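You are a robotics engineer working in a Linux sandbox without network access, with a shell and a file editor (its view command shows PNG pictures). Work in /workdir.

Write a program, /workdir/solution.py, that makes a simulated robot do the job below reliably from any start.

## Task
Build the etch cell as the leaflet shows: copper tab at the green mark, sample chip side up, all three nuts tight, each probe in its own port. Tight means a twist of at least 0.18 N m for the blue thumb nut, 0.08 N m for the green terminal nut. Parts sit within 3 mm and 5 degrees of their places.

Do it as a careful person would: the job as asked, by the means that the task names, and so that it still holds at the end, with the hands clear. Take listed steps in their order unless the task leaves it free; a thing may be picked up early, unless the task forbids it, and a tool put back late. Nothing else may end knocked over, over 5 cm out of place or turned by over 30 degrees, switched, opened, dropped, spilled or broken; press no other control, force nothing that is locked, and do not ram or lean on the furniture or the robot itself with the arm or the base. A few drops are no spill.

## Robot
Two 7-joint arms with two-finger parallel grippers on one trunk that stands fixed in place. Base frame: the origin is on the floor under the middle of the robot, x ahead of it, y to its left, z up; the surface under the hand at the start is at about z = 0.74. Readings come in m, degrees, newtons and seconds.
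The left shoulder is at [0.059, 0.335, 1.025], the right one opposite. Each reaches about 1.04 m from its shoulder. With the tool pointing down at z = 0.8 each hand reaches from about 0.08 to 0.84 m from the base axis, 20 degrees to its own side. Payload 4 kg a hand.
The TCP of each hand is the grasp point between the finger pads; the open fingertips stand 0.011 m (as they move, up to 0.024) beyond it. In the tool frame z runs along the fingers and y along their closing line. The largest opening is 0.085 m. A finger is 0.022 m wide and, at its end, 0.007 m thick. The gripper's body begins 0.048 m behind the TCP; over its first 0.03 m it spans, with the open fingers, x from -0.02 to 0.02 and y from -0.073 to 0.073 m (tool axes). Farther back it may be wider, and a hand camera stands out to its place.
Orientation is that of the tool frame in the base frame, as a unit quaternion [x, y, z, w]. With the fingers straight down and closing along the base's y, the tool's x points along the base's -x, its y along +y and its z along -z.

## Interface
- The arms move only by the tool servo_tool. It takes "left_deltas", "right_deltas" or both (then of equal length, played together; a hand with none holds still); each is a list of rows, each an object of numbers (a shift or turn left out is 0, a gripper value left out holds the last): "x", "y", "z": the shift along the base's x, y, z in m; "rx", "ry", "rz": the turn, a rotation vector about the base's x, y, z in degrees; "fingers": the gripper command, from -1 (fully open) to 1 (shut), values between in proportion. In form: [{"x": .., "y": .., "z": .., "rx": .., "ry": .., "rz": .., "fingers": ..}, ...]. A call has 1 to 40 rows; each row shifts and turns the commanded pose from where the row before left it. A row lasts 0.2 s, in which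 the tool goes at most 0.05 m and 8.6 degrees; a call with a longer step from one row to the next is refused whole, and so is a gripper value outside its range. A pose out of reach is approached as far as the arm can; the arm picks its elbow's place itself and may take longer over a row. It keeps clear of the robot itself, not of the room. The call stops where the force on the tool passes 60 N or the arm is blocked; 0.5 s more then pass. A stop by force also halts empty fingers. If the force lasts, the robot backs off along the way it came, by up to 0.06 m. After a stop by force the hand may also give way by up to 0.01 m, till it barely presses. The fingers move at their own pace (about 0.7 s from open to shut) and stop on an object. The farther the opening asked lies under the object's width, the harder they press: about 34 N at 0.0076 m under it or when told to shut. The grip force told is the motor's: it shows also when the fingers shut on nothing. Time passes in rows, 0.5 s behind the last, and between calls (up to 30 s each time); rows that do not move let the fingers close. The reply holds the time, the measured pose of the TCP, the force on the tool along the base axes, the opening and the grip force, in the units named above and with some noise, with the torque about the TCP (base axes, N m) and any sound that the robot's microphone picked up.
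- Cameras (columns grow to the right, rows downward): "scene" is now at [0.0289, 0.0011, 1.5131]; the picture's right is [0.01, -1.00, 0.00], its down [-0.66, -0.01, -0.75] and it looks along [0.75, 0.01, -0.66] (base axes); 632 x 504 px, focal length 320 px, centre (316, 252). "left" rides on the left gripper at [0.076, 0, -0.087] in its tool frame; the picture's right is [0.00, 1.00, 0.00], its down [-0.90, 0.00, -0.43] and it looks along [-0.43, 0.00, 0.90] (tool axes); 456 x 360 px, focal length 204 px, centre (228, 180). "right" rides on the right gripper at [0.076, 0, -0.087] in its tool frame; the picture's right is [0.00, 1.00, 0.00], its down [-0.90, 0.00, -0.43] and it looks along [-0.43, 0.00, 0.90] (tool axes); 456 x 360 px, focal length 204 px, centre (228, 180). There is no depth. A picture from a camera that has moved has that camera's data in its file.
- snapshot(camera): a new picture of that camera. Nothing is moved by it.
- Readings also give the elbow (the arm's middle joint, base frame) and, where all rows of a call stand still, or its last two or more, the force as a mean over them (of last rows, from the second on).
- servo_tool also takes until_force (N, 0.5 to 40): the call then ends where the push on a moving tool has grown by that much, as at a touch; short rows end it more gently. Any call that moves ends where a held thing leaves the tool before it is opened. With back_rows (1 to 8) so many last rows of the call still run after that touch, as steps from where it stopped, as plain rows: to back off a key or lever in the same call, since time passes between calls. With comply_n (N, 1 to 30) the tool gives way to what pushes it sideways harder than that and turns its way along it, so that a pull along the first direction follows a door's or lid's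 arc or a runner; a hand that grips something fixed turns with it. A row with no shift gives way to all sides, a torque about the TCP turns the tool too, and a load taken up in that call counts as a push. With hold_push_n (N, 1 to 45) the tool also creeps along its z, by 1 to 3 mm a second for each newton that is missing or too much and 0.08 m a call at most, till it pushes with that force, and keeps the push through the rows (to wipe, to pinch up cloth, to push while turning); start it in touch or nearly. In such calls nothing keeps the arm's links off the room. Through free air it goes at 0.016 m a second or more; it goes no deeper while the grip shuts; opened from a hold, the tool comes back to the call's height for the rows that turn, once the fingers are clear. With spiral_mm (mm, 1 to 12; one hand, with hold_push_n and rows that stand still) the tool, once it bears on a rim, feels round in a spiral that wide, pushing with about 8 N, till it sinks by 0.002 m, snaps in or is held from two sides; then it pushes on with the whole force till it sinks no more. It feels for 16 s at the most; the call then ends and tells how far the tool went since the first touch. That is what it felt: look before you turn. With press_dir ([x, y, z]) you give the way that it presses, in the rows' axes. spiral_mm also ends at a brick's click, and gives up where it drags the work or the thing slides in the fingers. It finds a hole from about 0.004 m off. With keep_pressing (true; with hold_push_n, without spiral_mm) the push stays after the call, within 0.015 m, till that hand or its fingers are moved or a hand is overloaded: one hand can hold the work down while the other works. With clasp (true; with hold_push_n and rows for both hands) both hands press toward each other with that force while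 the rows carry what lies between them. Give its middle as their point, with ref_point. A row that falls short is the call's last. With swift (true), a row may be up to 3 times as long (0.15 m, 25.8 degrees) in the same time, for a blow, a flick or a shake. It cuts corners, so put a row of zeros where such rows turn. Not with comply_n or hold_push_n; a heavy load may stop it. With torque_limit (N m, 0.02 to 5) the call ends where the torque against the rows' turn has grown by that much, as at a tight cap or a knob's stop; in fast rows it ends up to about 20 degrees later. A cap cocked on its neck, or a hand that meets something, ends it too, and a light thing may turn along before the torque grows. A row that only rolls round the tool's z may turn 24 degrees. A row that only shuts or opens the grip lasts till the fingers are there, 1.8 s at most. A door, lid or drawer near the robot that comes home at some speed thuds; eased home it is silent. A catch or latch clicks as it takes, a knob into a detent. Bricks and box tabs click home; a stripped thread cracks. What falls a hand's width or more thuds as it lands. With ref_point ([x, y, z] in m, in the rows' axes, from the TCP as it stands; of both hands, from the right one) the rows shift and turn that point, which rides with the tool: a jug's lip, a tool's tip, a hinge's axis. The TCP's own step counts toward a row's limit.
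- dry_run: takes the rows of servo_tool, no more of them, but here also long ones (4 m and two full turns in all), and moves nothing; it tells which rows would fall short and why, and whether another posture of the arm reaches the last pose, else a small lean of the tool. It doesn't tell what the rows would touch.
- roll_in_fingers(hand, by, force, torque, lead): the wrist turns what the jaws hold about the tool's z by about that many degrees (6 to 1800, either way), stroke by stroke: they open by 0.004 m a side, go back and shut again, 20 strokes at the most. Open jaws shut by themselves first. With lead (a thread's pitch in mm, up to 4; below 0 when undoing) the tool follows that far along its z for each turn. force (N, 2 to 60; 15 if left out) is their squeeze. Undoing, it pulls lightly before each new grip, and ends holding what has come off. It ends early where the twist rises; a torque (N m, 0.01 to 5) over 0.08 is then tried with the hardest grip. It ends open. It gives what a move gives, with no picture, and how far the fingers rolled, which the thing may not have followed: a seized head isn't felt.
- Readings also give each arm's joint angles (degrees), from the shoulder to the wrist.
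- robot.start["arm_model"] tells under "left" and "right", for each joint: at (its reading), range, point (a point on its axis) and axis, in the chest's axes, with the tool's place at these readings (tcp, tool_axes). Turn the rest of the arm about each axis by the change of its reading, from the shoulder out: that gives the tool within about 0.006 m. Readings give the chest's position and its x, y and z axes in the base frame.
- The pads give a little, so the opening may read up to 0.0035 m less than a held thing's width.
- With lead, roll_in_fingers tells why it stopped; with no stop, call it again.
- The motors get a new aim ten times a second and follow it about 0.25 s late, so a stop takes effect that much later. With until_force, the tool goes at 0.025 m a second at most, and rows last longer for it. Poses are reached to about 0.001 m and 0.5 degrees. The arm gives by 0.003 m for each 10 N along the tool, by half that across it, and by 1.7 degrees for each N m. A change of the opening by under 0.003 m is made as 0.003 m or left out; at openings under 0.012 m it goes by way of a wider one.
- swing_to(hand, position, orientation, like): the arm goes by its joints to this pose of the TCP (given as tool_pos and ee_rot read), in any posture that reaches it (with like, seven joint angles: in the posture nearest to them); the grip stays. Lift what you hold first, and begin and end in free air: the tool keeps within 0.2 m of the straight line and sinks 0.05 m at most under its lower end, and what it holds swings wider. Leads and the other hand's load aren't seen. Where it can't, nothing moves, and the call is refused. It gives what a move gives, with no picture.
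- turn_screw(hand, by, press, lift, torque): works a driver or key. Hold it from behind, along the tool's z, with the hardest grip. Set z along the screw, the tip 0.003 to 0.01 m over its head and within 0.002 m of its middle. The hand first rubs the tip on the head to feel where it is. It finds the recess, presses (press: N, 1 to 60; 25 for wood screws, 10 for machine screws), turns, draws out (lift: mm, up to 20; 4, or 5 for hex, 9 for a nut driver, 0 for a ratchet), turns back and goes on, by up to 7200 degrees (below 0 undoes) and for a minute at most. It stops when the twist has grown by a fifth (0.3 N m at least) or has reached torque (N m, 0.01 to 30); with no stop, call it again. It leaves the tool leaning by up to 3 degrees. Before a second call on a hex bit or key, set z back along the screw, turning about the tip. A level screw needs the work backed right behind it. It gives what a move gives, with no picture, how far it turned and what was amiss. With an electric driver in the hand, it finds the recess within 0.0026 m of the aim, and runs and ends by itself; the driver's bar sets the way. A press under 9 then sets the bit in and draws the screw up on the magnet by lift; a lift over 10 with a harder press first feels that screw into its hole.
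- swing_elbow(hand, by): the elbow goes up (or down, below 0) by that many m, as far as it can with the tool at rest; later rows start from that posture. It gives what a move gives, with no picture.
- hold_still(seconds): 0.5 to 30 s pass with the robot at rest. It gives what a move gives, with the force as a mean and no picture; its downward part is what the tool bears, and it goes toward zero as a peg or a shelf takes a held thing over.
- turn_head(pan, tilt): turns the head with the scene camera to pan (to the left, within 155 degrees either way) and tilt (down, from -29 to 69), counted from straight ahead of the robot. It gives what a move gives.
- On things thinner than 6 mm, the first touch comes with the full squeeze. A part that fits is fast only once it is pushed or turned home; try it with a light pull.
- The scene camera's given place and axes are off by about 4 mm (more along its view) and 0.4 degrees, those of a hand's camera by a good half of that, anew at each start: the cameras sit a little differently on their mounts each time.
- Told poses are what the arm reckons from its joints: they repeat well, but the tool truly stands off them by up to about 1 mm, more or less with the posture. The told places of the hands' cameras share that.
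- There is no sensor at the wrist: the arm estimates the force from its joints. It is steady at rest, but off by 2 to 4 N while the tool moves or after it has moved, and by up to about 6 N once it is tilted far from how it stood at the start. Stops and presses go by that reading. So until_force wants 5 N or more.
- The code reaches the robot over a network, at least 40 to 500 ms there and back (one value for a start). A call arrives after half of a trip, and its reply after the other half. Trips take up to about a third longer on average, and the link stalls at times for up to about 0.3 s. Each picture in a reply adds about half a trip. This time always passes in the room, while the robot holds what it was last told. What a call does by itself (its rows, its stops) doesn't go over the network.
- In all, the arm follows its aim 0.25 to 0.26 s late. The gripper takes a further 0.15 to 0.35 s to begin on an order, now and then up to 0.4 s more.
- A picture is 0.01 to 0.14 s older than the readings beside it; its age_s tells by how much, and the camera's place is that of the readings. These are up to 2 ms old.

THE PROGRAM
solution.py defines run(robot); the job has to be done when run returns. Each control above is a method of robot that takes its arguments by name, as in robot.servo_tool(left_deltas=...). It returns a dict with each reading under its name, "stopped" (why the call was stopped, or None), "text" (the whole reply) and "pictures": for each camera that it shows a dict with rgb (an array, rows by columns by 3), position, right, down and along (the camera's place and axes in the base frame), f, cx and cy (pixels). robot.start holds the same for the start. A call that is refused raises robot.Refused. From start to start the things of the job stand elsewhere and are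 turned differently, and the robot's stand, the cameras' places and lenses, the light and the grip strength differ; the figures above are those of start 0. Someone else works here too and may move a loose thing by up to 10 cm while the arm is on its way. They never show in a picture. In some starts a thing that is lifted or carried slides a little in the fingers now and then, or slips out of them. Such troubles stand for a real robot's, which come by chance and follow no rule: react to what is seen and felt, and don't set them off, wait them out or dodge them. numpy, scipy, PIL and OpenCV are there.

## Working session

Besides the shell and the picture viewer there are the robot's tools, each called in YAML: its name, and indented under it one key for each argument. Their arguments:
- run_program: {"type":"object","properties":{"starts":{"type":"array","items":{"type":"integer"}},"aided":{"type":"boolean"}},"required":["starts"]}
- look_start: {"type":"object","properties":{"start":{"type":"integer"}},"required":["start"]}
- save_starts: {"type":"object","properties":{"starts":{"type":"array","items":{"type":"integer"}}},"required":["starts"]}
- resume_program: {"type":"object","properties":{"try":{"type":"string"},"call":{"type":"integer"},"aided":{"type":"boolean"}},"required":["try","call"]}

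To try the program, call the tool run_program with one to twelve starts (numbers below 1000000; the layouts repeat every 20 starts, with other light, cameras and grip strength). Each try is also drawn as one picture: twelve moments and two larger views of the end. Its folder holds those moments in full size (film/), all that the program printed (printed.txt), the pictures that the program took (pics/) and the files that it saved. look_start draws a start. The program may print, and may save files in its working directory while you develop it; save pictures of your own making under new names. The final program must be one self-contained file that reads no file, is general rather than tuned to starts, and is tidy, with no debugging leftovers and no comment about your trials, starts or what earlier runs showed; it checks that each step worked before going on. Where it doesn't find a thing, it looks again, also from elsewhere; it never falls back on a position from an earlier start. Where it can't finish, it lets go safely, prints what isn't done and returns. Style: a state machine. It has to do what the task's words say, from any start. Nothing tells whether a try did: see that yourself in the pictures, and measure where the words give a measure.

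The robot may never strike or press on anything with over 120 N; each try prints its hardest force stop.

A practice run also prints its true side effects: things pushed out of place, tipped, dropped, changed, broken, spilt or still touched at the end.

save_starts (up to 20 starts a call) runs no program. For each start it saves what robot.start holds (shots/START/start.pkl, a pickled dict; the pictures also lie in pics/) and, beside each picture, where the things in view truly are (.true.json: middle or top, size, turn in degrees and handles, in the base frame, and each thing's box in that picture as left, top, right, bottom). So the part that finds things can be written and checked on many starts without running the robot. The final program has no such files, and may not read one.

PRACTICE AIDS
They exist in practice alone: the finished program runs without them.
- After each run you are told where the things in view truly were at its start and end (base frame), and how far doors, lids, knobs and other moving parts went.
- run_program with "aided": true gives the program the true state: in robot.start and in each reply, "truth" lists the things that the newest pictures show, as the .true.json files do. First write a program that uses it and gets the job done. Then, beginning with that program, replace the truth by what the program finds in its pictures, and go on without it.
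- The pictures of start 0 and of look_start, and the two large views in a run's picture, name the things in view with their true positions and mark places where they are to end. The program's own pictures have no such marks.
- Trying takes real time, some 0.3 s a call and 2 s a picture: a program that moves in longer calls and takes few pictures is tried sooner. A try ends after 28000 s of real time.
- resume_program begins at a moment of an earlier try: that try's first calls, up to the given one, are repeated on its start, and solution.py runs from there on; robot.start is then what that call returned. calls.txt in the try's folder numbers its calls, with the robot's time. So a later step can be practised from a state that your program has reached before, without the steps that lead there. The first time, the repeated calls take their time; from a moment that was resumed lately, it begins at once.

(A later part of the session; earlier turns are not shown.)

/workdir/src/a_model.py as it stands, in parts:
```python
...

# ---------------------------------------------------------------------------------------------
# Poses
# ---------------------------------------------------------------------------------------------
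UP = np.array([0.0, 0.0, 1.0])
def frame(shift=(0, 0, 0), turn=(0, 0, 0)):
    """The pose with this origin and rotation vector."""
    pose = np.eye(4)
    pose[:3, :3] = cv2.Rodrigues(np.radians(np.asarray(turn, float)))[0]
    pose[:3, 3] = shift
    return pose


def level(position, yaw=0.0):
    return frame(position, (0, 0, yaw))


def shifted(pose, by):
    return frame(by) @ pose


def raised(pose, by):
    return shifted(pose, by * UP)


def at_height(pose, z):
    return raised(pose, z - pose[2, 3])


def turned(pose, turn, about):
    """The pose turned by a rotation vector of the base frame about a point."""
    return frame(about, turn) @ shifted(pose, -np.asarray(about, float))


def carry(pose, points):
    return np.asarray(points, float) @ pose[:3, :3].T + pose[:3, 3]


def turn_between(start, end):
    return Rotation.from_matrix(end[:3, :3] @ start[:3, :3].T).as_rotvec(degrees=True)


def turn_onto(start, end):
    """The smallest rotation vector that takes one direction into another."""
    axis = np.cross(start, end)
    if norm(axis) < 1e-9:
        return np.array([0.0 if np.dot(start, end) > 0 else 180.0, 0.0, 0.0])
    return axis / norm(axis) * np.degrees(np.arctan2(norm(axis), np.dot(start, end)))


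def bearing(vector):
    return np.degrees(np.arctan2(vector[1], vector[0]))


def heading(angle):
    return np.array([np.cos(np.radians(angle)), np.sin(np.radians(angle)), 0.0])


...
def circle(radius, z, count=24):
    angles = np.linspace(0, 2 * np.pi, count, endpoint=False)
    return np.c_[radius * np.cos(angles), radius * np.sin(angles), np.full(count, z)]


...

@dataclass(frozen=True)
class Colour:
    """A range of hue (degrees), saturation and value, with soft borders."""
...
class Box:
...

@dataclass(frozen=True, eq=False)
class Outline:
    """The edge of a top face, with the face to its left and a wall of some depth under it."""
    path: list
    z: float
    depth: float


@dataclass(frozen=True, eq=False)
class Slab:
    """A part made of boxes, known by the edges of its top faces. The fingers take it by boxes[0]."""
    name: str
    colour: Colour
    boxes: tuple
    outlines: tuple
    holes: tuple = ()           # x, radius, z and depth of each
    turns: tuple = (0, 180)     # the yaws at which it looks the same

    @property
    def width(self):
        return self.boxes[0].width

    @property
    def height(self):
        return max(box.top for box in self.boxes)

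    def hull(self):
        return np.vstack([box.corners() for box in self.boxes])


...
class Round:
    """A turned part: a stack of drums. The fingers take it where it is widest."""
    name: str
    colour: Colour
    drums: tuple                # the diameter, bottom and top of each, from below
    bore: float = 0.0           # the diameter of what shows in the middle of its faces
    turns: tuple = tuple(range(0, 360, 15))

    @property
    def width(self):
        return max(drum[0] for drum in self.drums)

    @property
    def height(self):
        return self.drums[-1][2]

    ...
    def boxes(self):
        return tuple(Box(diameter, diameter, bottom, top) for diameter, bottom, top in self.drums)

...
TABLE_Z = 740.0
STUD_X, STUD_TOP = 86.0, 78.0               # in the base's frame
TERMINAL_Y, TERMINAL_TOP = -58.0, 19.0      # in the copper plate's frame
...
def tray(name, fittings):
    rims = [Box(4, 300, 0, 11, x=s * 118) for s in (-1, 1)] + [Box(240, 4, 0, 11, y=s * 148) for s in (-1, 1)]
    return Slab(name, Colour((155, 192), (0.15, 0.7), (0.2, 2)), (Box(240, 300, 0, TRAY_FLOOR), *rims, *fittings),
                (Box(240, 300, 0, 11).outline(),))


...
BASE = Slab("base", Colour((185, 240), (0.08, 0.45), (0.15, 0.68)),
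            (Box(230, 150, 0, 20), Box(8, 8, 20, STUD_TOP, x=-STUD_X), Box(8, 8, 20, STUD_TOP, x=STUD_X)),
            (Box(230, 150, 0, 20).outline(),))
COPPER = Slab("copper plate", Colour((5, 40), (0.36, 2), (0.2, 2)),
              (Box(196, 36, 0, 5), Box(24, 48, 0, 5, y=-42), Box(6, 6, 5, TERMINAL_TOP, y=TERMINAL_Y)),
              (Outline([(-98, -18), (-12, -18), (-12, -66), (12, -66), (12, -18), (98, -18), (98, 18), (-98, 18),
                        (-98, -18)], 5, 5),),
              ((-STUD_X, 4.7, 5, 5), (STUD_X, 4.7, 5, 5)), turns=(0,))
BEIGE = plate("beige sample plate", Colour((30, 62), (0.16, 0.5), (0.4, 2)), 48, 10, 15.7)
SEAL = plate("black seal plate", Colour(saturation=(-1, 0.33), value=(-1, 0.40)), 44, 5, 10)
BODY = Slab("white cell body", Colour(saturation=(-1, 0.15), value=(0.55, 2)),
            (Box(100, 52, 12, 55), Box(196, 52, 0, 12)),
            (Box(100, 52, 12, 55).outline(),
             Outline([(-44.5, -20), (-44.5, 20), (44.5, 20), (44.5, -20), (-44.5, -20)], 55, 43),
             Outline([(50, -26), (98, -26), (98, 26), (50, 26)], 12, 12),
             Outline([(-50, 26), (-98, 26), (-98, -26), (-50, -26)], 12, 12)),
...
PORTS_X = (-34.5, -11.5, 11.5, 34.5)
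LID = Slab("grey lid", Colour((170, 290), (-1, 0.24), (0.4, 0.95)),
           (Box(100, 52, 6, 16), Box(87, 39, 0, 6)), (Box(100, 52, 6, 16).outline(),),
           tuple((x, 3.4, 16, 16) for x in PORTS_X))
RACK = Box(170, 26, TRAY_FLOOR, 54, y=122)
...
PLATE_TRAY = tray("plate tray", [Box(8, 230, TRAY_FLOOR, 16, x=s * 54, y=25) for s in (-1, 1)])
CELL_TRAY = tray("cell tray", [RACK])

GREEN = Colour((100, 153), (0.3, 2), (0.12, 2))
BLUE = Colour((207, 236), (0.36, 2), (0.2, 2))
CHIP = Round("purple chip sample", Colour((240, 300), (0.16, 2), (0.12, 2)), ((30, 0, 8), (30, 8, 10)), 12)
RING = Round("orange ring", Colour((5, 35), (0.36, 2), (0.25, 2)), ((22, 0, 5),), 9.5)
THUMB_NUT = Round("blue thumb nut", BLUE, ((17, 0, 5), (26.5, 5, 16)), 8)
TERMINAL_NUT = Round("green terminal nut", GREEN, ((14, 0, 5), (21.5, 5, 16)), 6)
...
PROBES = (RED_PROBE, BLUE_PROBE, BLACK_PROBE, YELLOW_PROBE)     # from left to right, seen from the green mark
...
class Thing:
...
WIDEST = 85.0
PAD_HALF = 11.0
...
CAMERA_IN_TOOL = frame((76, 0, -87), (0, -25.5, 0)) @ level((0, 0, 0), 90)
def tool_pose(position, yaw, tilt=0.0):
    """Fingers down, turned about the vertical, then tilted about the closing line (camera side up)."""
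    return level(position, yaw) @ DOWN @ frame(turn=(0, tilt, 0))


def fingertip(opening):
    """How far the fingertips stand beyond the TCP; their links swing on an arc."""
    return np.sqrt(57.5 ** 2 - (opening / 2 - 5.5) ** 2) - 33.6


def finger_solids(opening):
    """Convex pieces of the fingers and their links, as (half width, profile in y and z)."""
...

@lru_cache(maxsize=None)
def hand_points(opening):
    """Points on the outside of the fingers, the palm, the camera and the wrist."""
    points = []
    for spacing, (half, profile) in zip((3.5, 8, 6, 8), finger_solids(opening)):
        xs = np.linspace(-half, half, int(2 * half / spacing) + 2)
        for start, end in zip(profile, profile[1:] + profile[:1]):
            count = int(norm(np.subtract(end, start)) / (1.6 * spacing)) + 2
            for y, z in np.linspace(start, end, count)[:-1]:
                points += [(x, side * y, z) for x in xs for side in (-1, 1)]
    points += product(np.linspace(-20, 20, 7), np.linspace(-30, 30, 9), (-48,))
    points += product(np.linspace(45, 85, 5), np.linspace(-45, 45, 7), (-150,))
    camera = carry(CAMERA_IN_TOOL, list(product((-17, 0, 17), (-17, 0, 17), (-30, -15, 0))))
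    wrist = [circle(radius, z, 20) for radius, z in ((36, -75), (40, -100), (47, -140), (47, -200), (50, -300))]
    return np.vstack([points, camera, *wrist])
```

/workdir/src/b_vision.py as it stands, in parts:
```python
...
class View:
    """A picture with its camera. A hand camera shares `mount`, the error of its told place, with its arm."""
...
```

```bash
cd /workdir; cat > src/c_arm.py <<'E'


# ---------------------------------------------------------------------------------------------
# Moving the arms
# ---------------------------------------------------------------------------------------------

class Trouble(Exception):
    """A step did not work out."""


class Link:
    """The robot's controls and its newest readings."""

    def __init__(self, robot):
        self.robot = robot
        self.readings = dict(robot.start)

    def call(self, control, **arguments):
        try:
            reply = getattr(self.robot, control)(**arguments)
        except self.robot.Refused as refusal:
            raise Trouble(f"{control} was refused: {refusal}") from refusal
        self.readings.update(reply)
        return reply


WRIST_BACK = 309.5      # from the TCP to the middle of the wrist
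REACH = 724.0           # from the shoulder to the wrist, with the elbow still a little bent
POSTURES = {"left": [0, 45, -45, 70, 35, 75, 50], "right": [-20, 40, -60, 90, 35, 70, 50]}


def rows_between(poses):
    return [dict(zip(("x", "y", "z", "rx", "ry", "rz"),
                     map(float, (*(end[:3, 3] - start[:3, 3]) / 1000, *turn_between(start, end)))))
            for start, end in zip(poses, poses[1:])]


class Hand:
    def __init__(self, link, name):
        self.link, self.name = link, name
        self.side = 1 if name == "left" else -1
        shoulder = np.dot(link.readings["arm_model"][name]["point"][1], link.readings["chest axes"])
        self.shoulder = 1000 * (shoulder + link.readings["chest position"])
        self.mount = np.zeros(6)
        self.parked = False

    def reading(self, what):
        return self.link.readings[f"{self.name}_{what}"]

    @property
    def pose(self):
        return frame(1000 * np.array(self.reading("tool_pos")),
                     Rotation.from_quat(self.reading("ee_rot")).as_rotvec(degrees=True))

    @property
    def opening(self):
        return 1000 * self.reading("opening")

    def holds(self, width):
        return width - 5 < self.opening < width + 3

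    def look(self):
        picture = self.link.call("snapshot", camera=self.name)["pictures"][self.name]
        return View(picture, self.mount, self.opening)

    # Where the arm can go

    def arm(self, pose):
        """From the shoulder to the wrist."""
        return pose[:3, 3] - WRIST_BACK * pose[:3, 2] - self.shoulder

    def attitude(self, pose):
        """The tool's lean as a rotation vector, and its roll: 0 with the camera toward the shoulder."""
        lean = turn_onto(-UP, pose[:3, 2])
        yaw = bearing(-(frame(turn=-lean) @ pose)[:3, 0])
        return lean, (self.side * (yaw - bearing(self.arm(pose))) + 32) % 360 - 32

    def upright(self, position, roll=90.0):
        return tool_pose(position, bearing(position - self.shoulder) + self.side * roll)

    def within_reach(self, pose):
        """The pose, drawn toward the shoulder at its height as far as need be."""
        arm = self.arm(pose)
        excess = norm(arm[:2]) - np.sqrt(max((REACH + 4) ** 2 - arm[2] ** 2, 0))
        return shifted(pose, -max(excess, 0) * heading(bearing(arm)))

    def path(self, start, goal, step):
        """Poses from start to goal, eased at both ends, that don't turn the last joint through its stop."""
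        def place(pose):
            lean, roll = self.attitude(pose)
            return np.array([*pose[:3, 3], *lean, bearing(self.arm(pose)) + self.side * roll])

        first, change = place(start), place(goal) - place(start)
        count = int(1.5 * max(norm(change[:3]) / step, (norm(change[3:6]) + abs(change[6])) / 8)) + 2
        shares = np.linspace(0, 1, count + 1)[1:]
        places = first + np.outer(shares ** 2 * (3 - 2 * shares), change)
        return [self.within_reach(frame(p[:3], p[3:6]) @ tool_pose((0, 0, 0), p[6])) for p in places]

    def can_follow(self, poses):
        """Asks the robot whether the arm gets through these poses, one after the other."""
        route = [self.pose]
        for pose in poses:
            route += self.path(route[-1], pose, 1000)[::-6][::-1]
        reply = self.link.call("dry_run", **{f"{self.name}_deltas": rows_between(route)[:40]})
        return "joint" not in reply["text"]

    # Moves

    def servo(self, rows, **options):
        """Plays the rows; returns why they were stopped, if they were."""
        self.parked = False
        for first in range(0, len(rows), 40):
            stopped = self.link.call("servo_tool", **{f"{self.name}_deltas": rows[first:first + 40]}, **options)["stopped"]
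            if stopped:
                return stopped
        return None

    def move(self, *goals, step=45.0):
        """Goes through free air by way of these poses."""
        route = [self.pose]
        for goal in goals:
            route += self.path(route[-1], goal, step)
        stopped = self.servo(rows_between(route))
        if stopped or norm(self.pose[:3, 3] - route[-1][:3, 3]) > 5:
            raise Trouble(f"the {self.name} hand did not get where it was sent: {stopped or 'it fell short'}")

    def travel(self, goal, height, step=45.0):
        """Goes up till the TCP is at least this high, across, and down to the goal."""
        start = self.pose
        corners = [at_height(pose, height) for pose in (start, goal) if pose[2, 3] < height - 3]
        self.move(*corners, goal, step=step)

    def feel(self, goal, step, force=7.0):
        """Goes straight to the goal in short steps; returns whether it got there without a touch."""
        start = self.pose
        way, turn = goal[:3, 3] - start[:3, 3], turn_between(start, goal)
        count = int(max(norm(way) / step, norm(turn) / 2)) + 1
        poses = [shifted(turned(start, share * turn, start[:3, 3]), share * way) for share in np.linspace(0, 1, count + 1)]
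        return not self.servo(rows_between(poses), until_force=force)

    def set_fingers(self, opening):
        self.servo([{"fingers": float(np.clip(1 - 2 * opening / WIDEST, -1, 1))}])

    def swing(self, pose):
        """Goes to the pose by the joints, into the arm's usual posture."""
        self.link.call("swing_to", hand=self.name, position=(pose[:3, 3] / 1000).tolist(),
                       orientation=Rotation.from_matrix(pose[:3, :3]).as_quat().tolist(), like=POSTURES[self.name])

    def park(self):
        if not self.parked:
            self.swing(tool_pose((420, self.side * 520, 980), self.side * 90))
            self.parked = True
E
cat > src/d_plan.py <<'E'


# ---------------------------------------------------------------------------------------------
# Choosing a grasp
# ---------------------------------------------------------------------------------------------

FINGER_GAP = 5.0        # on each side of a part, with the fingers open round it
TIP_GAP = 1.1           # between the fingertips and what a part lies on
LIFT = 55.0


def room_among(things, points, padding):
    """The smallest gap between the points and the things, each taken as a column that stands on the table."""
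    if np.any(points[:, 2] - padding < TABLE_Z + 0.5):
        return 0.0
    room = 20.0
    for thing in things:
        hull = carry(thing.pose, thing.kind.hull())
        near = np.all((points > (*hull.min(axis=0)[:2] - 30, 0)) & (points < hull.max(axis=0) + 30), axis=1)
        if not near.any():
            continue
        if isinstance(thing.kind, Round):
            middle = hull.mean(axis=0)
            gaps = norm((points[near] - middle)[:, :2], axis=1) - norm((hull - middle)[:, :2], axis=1).max()
            columns = [(gaps, points[near, 2] - hull[:, 2].max())]
        else:
            x, y, z = carry(inv(thing.pose), points[near]).T
            columns = [(np.hypot((abs(x - box.x) - box.length / 2).clip(0), (abs(y - box.y) - box.width / 2).clip(0)),
                        z - box.top) for box in thing.kind.boxes]
        for gaps, heights in columns:
            room = np.min((gaps - padding[near])[heights - padding[near] < 0.5], initial=room)
    return room


def hand_room(things, tool, width):
    """The room that the hand has there, with the fingers shut on this width or open round it."""
    return min(room_among(things, carry(tool, points), padding)
               for points, padding in (hand_points(width + 2 * FINGER_GAP), tip_points(width)))


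@dataclass
class Plan:
    hand: Hand
    grip: np.ndarray    # the tool's pose in the part's frame
    start: np.ndarray   # the part's pose as it is taken
    goal: np.ndarray    # and as it is let go


@dataclass
class Target:
    """Where a part may be put."""
    poses: list
    entry: float = 0.0
    lowest_tips: float = TIP_GAP    # over the part's lowest point
    along_axis: bool = False        # whether the tool has to be in line with the part


def stances(hand, poses, grip, lift):
    """Those of the part's poses at which the arm can hold it by this grip, each with a cost, the best first."""
    result = []
    for pose in poses:
        tool = pose @ grip
        if tool[2, 2] > -0.33:
            continue
        lean, roll = hand.attitude(tool)
        reach = norm(hand.arm(raised(tool, lift)))
        outward = -tool[:3, 2] @ heading(bearing(hand.arm(tool)))
        if 300 < reach < REACH and 20 < roll < 270 and outward < 0.5:
            result.append((norm(lean) / 10 + (abs(roll - 110) / 70) ** 2 + max(reach - 695, 0) / 10 + 4 * max(outward, 0), pose))
    return sorted(result, key=lambda stance: stance[0])


def grip_band(kind):
    """The middle and the half height of the band of the part's side that the fingers may take."""
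    low, high = (kind.low, kind.high) if isinstance(kind, Round) else (kind.boxes[0].bottom, kind.boxes[0].top)
    half = min(high - low, 20) / 2
    return high - half, half


def grips(kind, target):
    """Grips that have the edge of the fingertips at the middle of the band, each with a cost."""
    middle, _ = grip_band(kind)
    if isinstance(kind, Round):
        sites, pitches = [(0, 0)], (0,) if target.along_axis else range(-180, 180, 5)
    else:
        sites = product((-27, 27) if kind is COPPER else (-24, -12, 0, 12, 24), (0, 180))
        pitches = np.arange(-25, 25.1, 2.5)
    for (x, yaw), pitch in product(sites, pitches):
        yield abs(x) / 10, tool_pose((x, 0, middle), yaw, pitch) @ frame((0, 0, -fingertip(kind.width)))


def deepest(kind, pose, grip, lowest_tips):
    """How much deeper the grip can be before the fingertips come too near to what the part rests on."""
    tool = pose @ grip
    tips = carry(tool, [(x, 0, fingertip(kind.width)) for x in (-PAD_HALF, PAD_HALF)])
    return (tips[:, 2].min() - carry(pose, kind.hull())[:, 2].min() - lowest_tips) / -tool[2, 2]


def overlap(kind, grip):
    """Over what height the pads bear on the part's side."""
    middle, half = grip_band(kind)
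    tips = carry(grip, (0, 0, fingertip(kind.width)))
    xs = (0,) if isinstance(kind, Round) else tips[0] + np.linspace(-9, 9, 7)
    x, _, z = carry(inv(grip), [(x, 0, middle + z) for x in xs for z in np.linspace(-half, half, 81)]).T
    return 2 * half * np.mean((abs(x) < PAD_HALF - 1.5) & (z < fingertip(kind.width)))


def roomiest(options, grip, kind, things):
    """The cheapest of the stances in which the hand has room, with its cost."""
    best = (np.inf, None)
    for cost, pose in options:
        if cost >= best[0]:
            break
        room = hand_room(things, pose @ grip, kind.width)
        if isinstance(kind, Slab):
            points, padding = hand_points(kind.width + 2 * FINGER_GAP)
            room = min(room, 2 * room_among([Thing(kind, pose)], carry(pose @ grip, points), padding))
        if room > 1.5:
            best = min(best, (cost + 0.6 * max(8 - room, 0), pose), key=lambda stance: stance[0])
    return best


def plan_moves(thing, target, hands, obstacles):
    """Ways for one hand to take the thing to the target, the best first."""
    kind = thing.kind
    starts = [thing.pose] if isinstance(kind, Slab) else spun(thing.pose)
    shifts = (0,) if isinstance(kind, Slab) or target.along_axis else (0, -3, 3, -6, 6)
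    options = []
    for hand, (grip_cost, shallow) in product(hands, list(grips(kind, target))):
        picks = stances(hand, starts, shallow, LIFT)
        places = picks and stances(hand, target.poses, shallow, target.entry + 15)
        for shift in shifts if places else ():
            grip = shallow @ frame((shift, 0, 0))
            depth = min(grip_band(kind)[1], deepest(kind, picks[0][1], grip, TIP_GAP),
                        deepest(kind, places[0][1], grip, target.lowest_tips))
            for less in (0, 2, 4):
                deep = grip @ frame((0, 0, depth - less))
                bearing_height = overlap(kind, deep)
                if bearing_height > 1.9:
                    cost = grip_cost + abs(shift) / 3 + less / 2 + 20 / bearing_height
                    options.append((cost + picks[0][0] + places[0][0], cost, hand, deep, picks, places))
    found = []
    for bound, cost, hand, grip, picks, places in sorted(options, key=lambda option: option[0]):
        while found and found[0][0] <= bound:
            yield found.pop(0)[1]
        pick_cost, start = roomiest(picks, grip, kind, obstacles)
        place_cost, goal = roomiest(places if start is not None else (), grip, kind, obstacles)
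        if goal is not None:
            found.append((cost + pick_cost + place_cost, Plan(hand, grip, start, goal)))
            found.sort(key=lambda entry: entry[0])
    yield from (plan for _, plan in found)


def spun(pose):
    """The poses in which a round part looks the same."""
    return [pose @ level((0, 0, 0), yaw) for yaw in range(0, 360, 15)]


def free_spot(base, obstacles, radius):
    """A place on the bare table in front of the base, for both hands."""
    def merit(spot):
        ring = np.vstack([circle(r, TABLE_Z + 1) for r in np.arange(0, radius + 1, 15)]) + (*spot, 0)
        return 20 * room_among(obstacles, ring, np.zeros(len(ring))) - norm(spot - base[:2, 3]) - abs(spot[1]) / 2

    return max((np.array(spot, float) for spot in product(range(330, 500, 20), range(-180, 181, 30))), key=merit)
E
python3 - <<'E'
p='src/a_model.py'; s=open(p).read()
a=s.index('@lru_cache(maxsize=None)\ndef hand_points')
s=s[:a]+'''@lru_cache(maxsize=None)
def hand_points(opening):
    """Points on the outside of the fingers, the palm, the camera and the wrist, and a margin for each."""
    pieces = []
    for spacing, (half, profile) in zip((3.5, 8, 6, 8), finger_solids(opening)):
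        xs = np.linspace(-half, half, int(2 * half / spacing) + 2)
        edge = np.vstack([np.linspace(start, end, int(norm(np.subtract(end, start)) / (1.6 * spacing)) + 2)[:-1]
                          for start, end in zip(profile, profile[1:] + profile[:1])])
        pieces.append([(x, side * y, z) for y, z in edge for x in xs for side in (-1, 1)])
    pieces += [list(product(np.linspace(-20, 20, 7), np.linspace(-30, 30, 9), (-48,))),
               list(product(np.linspace(45, 85, 5), np.linspace(-45, 45, 7), (-150,))),
               carry(CAMERA_IN_TOOL, list(product((-17, 0, 17), (-17, 0, 17), (-30, -15, 0)))),
               *(circle(radius, z, 20) for radius, z in ((36, -75), (40, -100), (47, -140), (47, -200), (50, -300)))]
    margins = [0, 0, 1, 1, 2] + [8] * (len(pieces) - 5)
    return np.vstack(pieces), np.repeat(margins, [len(piece) for piece in pieces]).astype(float)


@lru_cache(maxsize=None)
def tip_points(opening):
    """Points on the ends of the fingers, with no margin."""
    ys = np.outer((-1, 1), opening / 2 + np.array((2, 7))).ravel()
    points = np.array(list(product(np.linspace(-PAD_HALF, PAD_HALF, 7), ys, (fingertip(opening),))))
    return points, np.zeros(len(points))
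'''
s=s.replace('''    bore: float = 0.0           # the diameter of what shows in the middle of its faces
    turns: tuple = tuple(range(0, 360, 15))
''','''    bore: float = 0.0           # the diameter of what shows in the middle of its faces
''')
s=s.replace('''    def hull(self):
        return np.vstack([box''','''    @lru_cache(maxsize=None)
    def hull(self):
        return np.vstack([box''').replace('''    def hull(self):
        return np.vstack([circle''','''    @lru_cache(maxsize=None)
    def hull(self):
        return np.vstack([circle''')
a=s.index('@dataclass(frozen=True)\nclass Step'); b=s.index('# ---------------------------------------------------------------------------------------------\n# The hand')
s=s[:a]+'''@dataclass(frozen=True, eq=False)
class Step:
    """One line of the leaflet: a kind of part and its seat in the frame of the part that guides it."""
    kind: object
    host: Slab
    seat: tuple
    entry: float                # how high over its seat the part first meets its guide
    twist: float = 0.0          # N m, for nuts
    drop: float = 0.0           # how high over its seat the fingers have to let go
    lowest_tips: float = 1.1    # how far they have to stay over its underside


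STEPS = (
    Step(COPPER, BASE, (0, 0, 20), STUD_TOP - 20),
    Step(BEIGE, BASE, (0, 0, 25), STUD_TOP - 25),
    Step(CHIP, BEIGE, (0, 0, 0), 10, drop=5.5, lowest_tips=5.7),
    Step(SEAL, BASE, (0, 0, 35), STUD_TOP - 35),
    Step(BODY, BASE, (0, 0, 40), STUD_TOP - 40),
    Step(RING, BASE, (-STUD_X, 0, 52), STUD_TOP - 52),
    Step(RING, BASE, (STUD_X, 0, 52), STUD_TOP - 52),
    Step(THUMB_NUT, BASE, (-STUD_X, 0, 57), STUD_TOP - 57, twist=0.18),
    Step(THUMB_NUT, BASE, (STUD_X, 0, 57), STUD_TOP - 57, twist=0.18),
    Step(TERMINAL_NUT, COPPER, (0, TERMINAL_Y, 5), TERMINAL_TOP - 5, twist=0.08),
    Step(LID, BODY, (0, 0, 49), 6, lowest_tips=7.5),
    *(Step(kind, LID, (x, 0, -28), 44) for kind, x in zip(PROBES, PORTS_X)),
)


'''+s[b:]
s=s.replace('''CELL_TRAY = tray("cell tray", [RACK])
''','''CELL_TRAY = tray("cell tray", [RACK])
# The leaflet leans back behind the trays; this is the space that the hands leave to it, in the cell tray's frame.
LEAFLET = Slab("leaflet", Colour(), tuple(Box(440, 200, 0, z + 15, x=-288, y=286 + 0.56 * z) for z in range(0, 270, 15)), ())
''')
open(p,'w').write(s)
E
```

```text
(no output)
```

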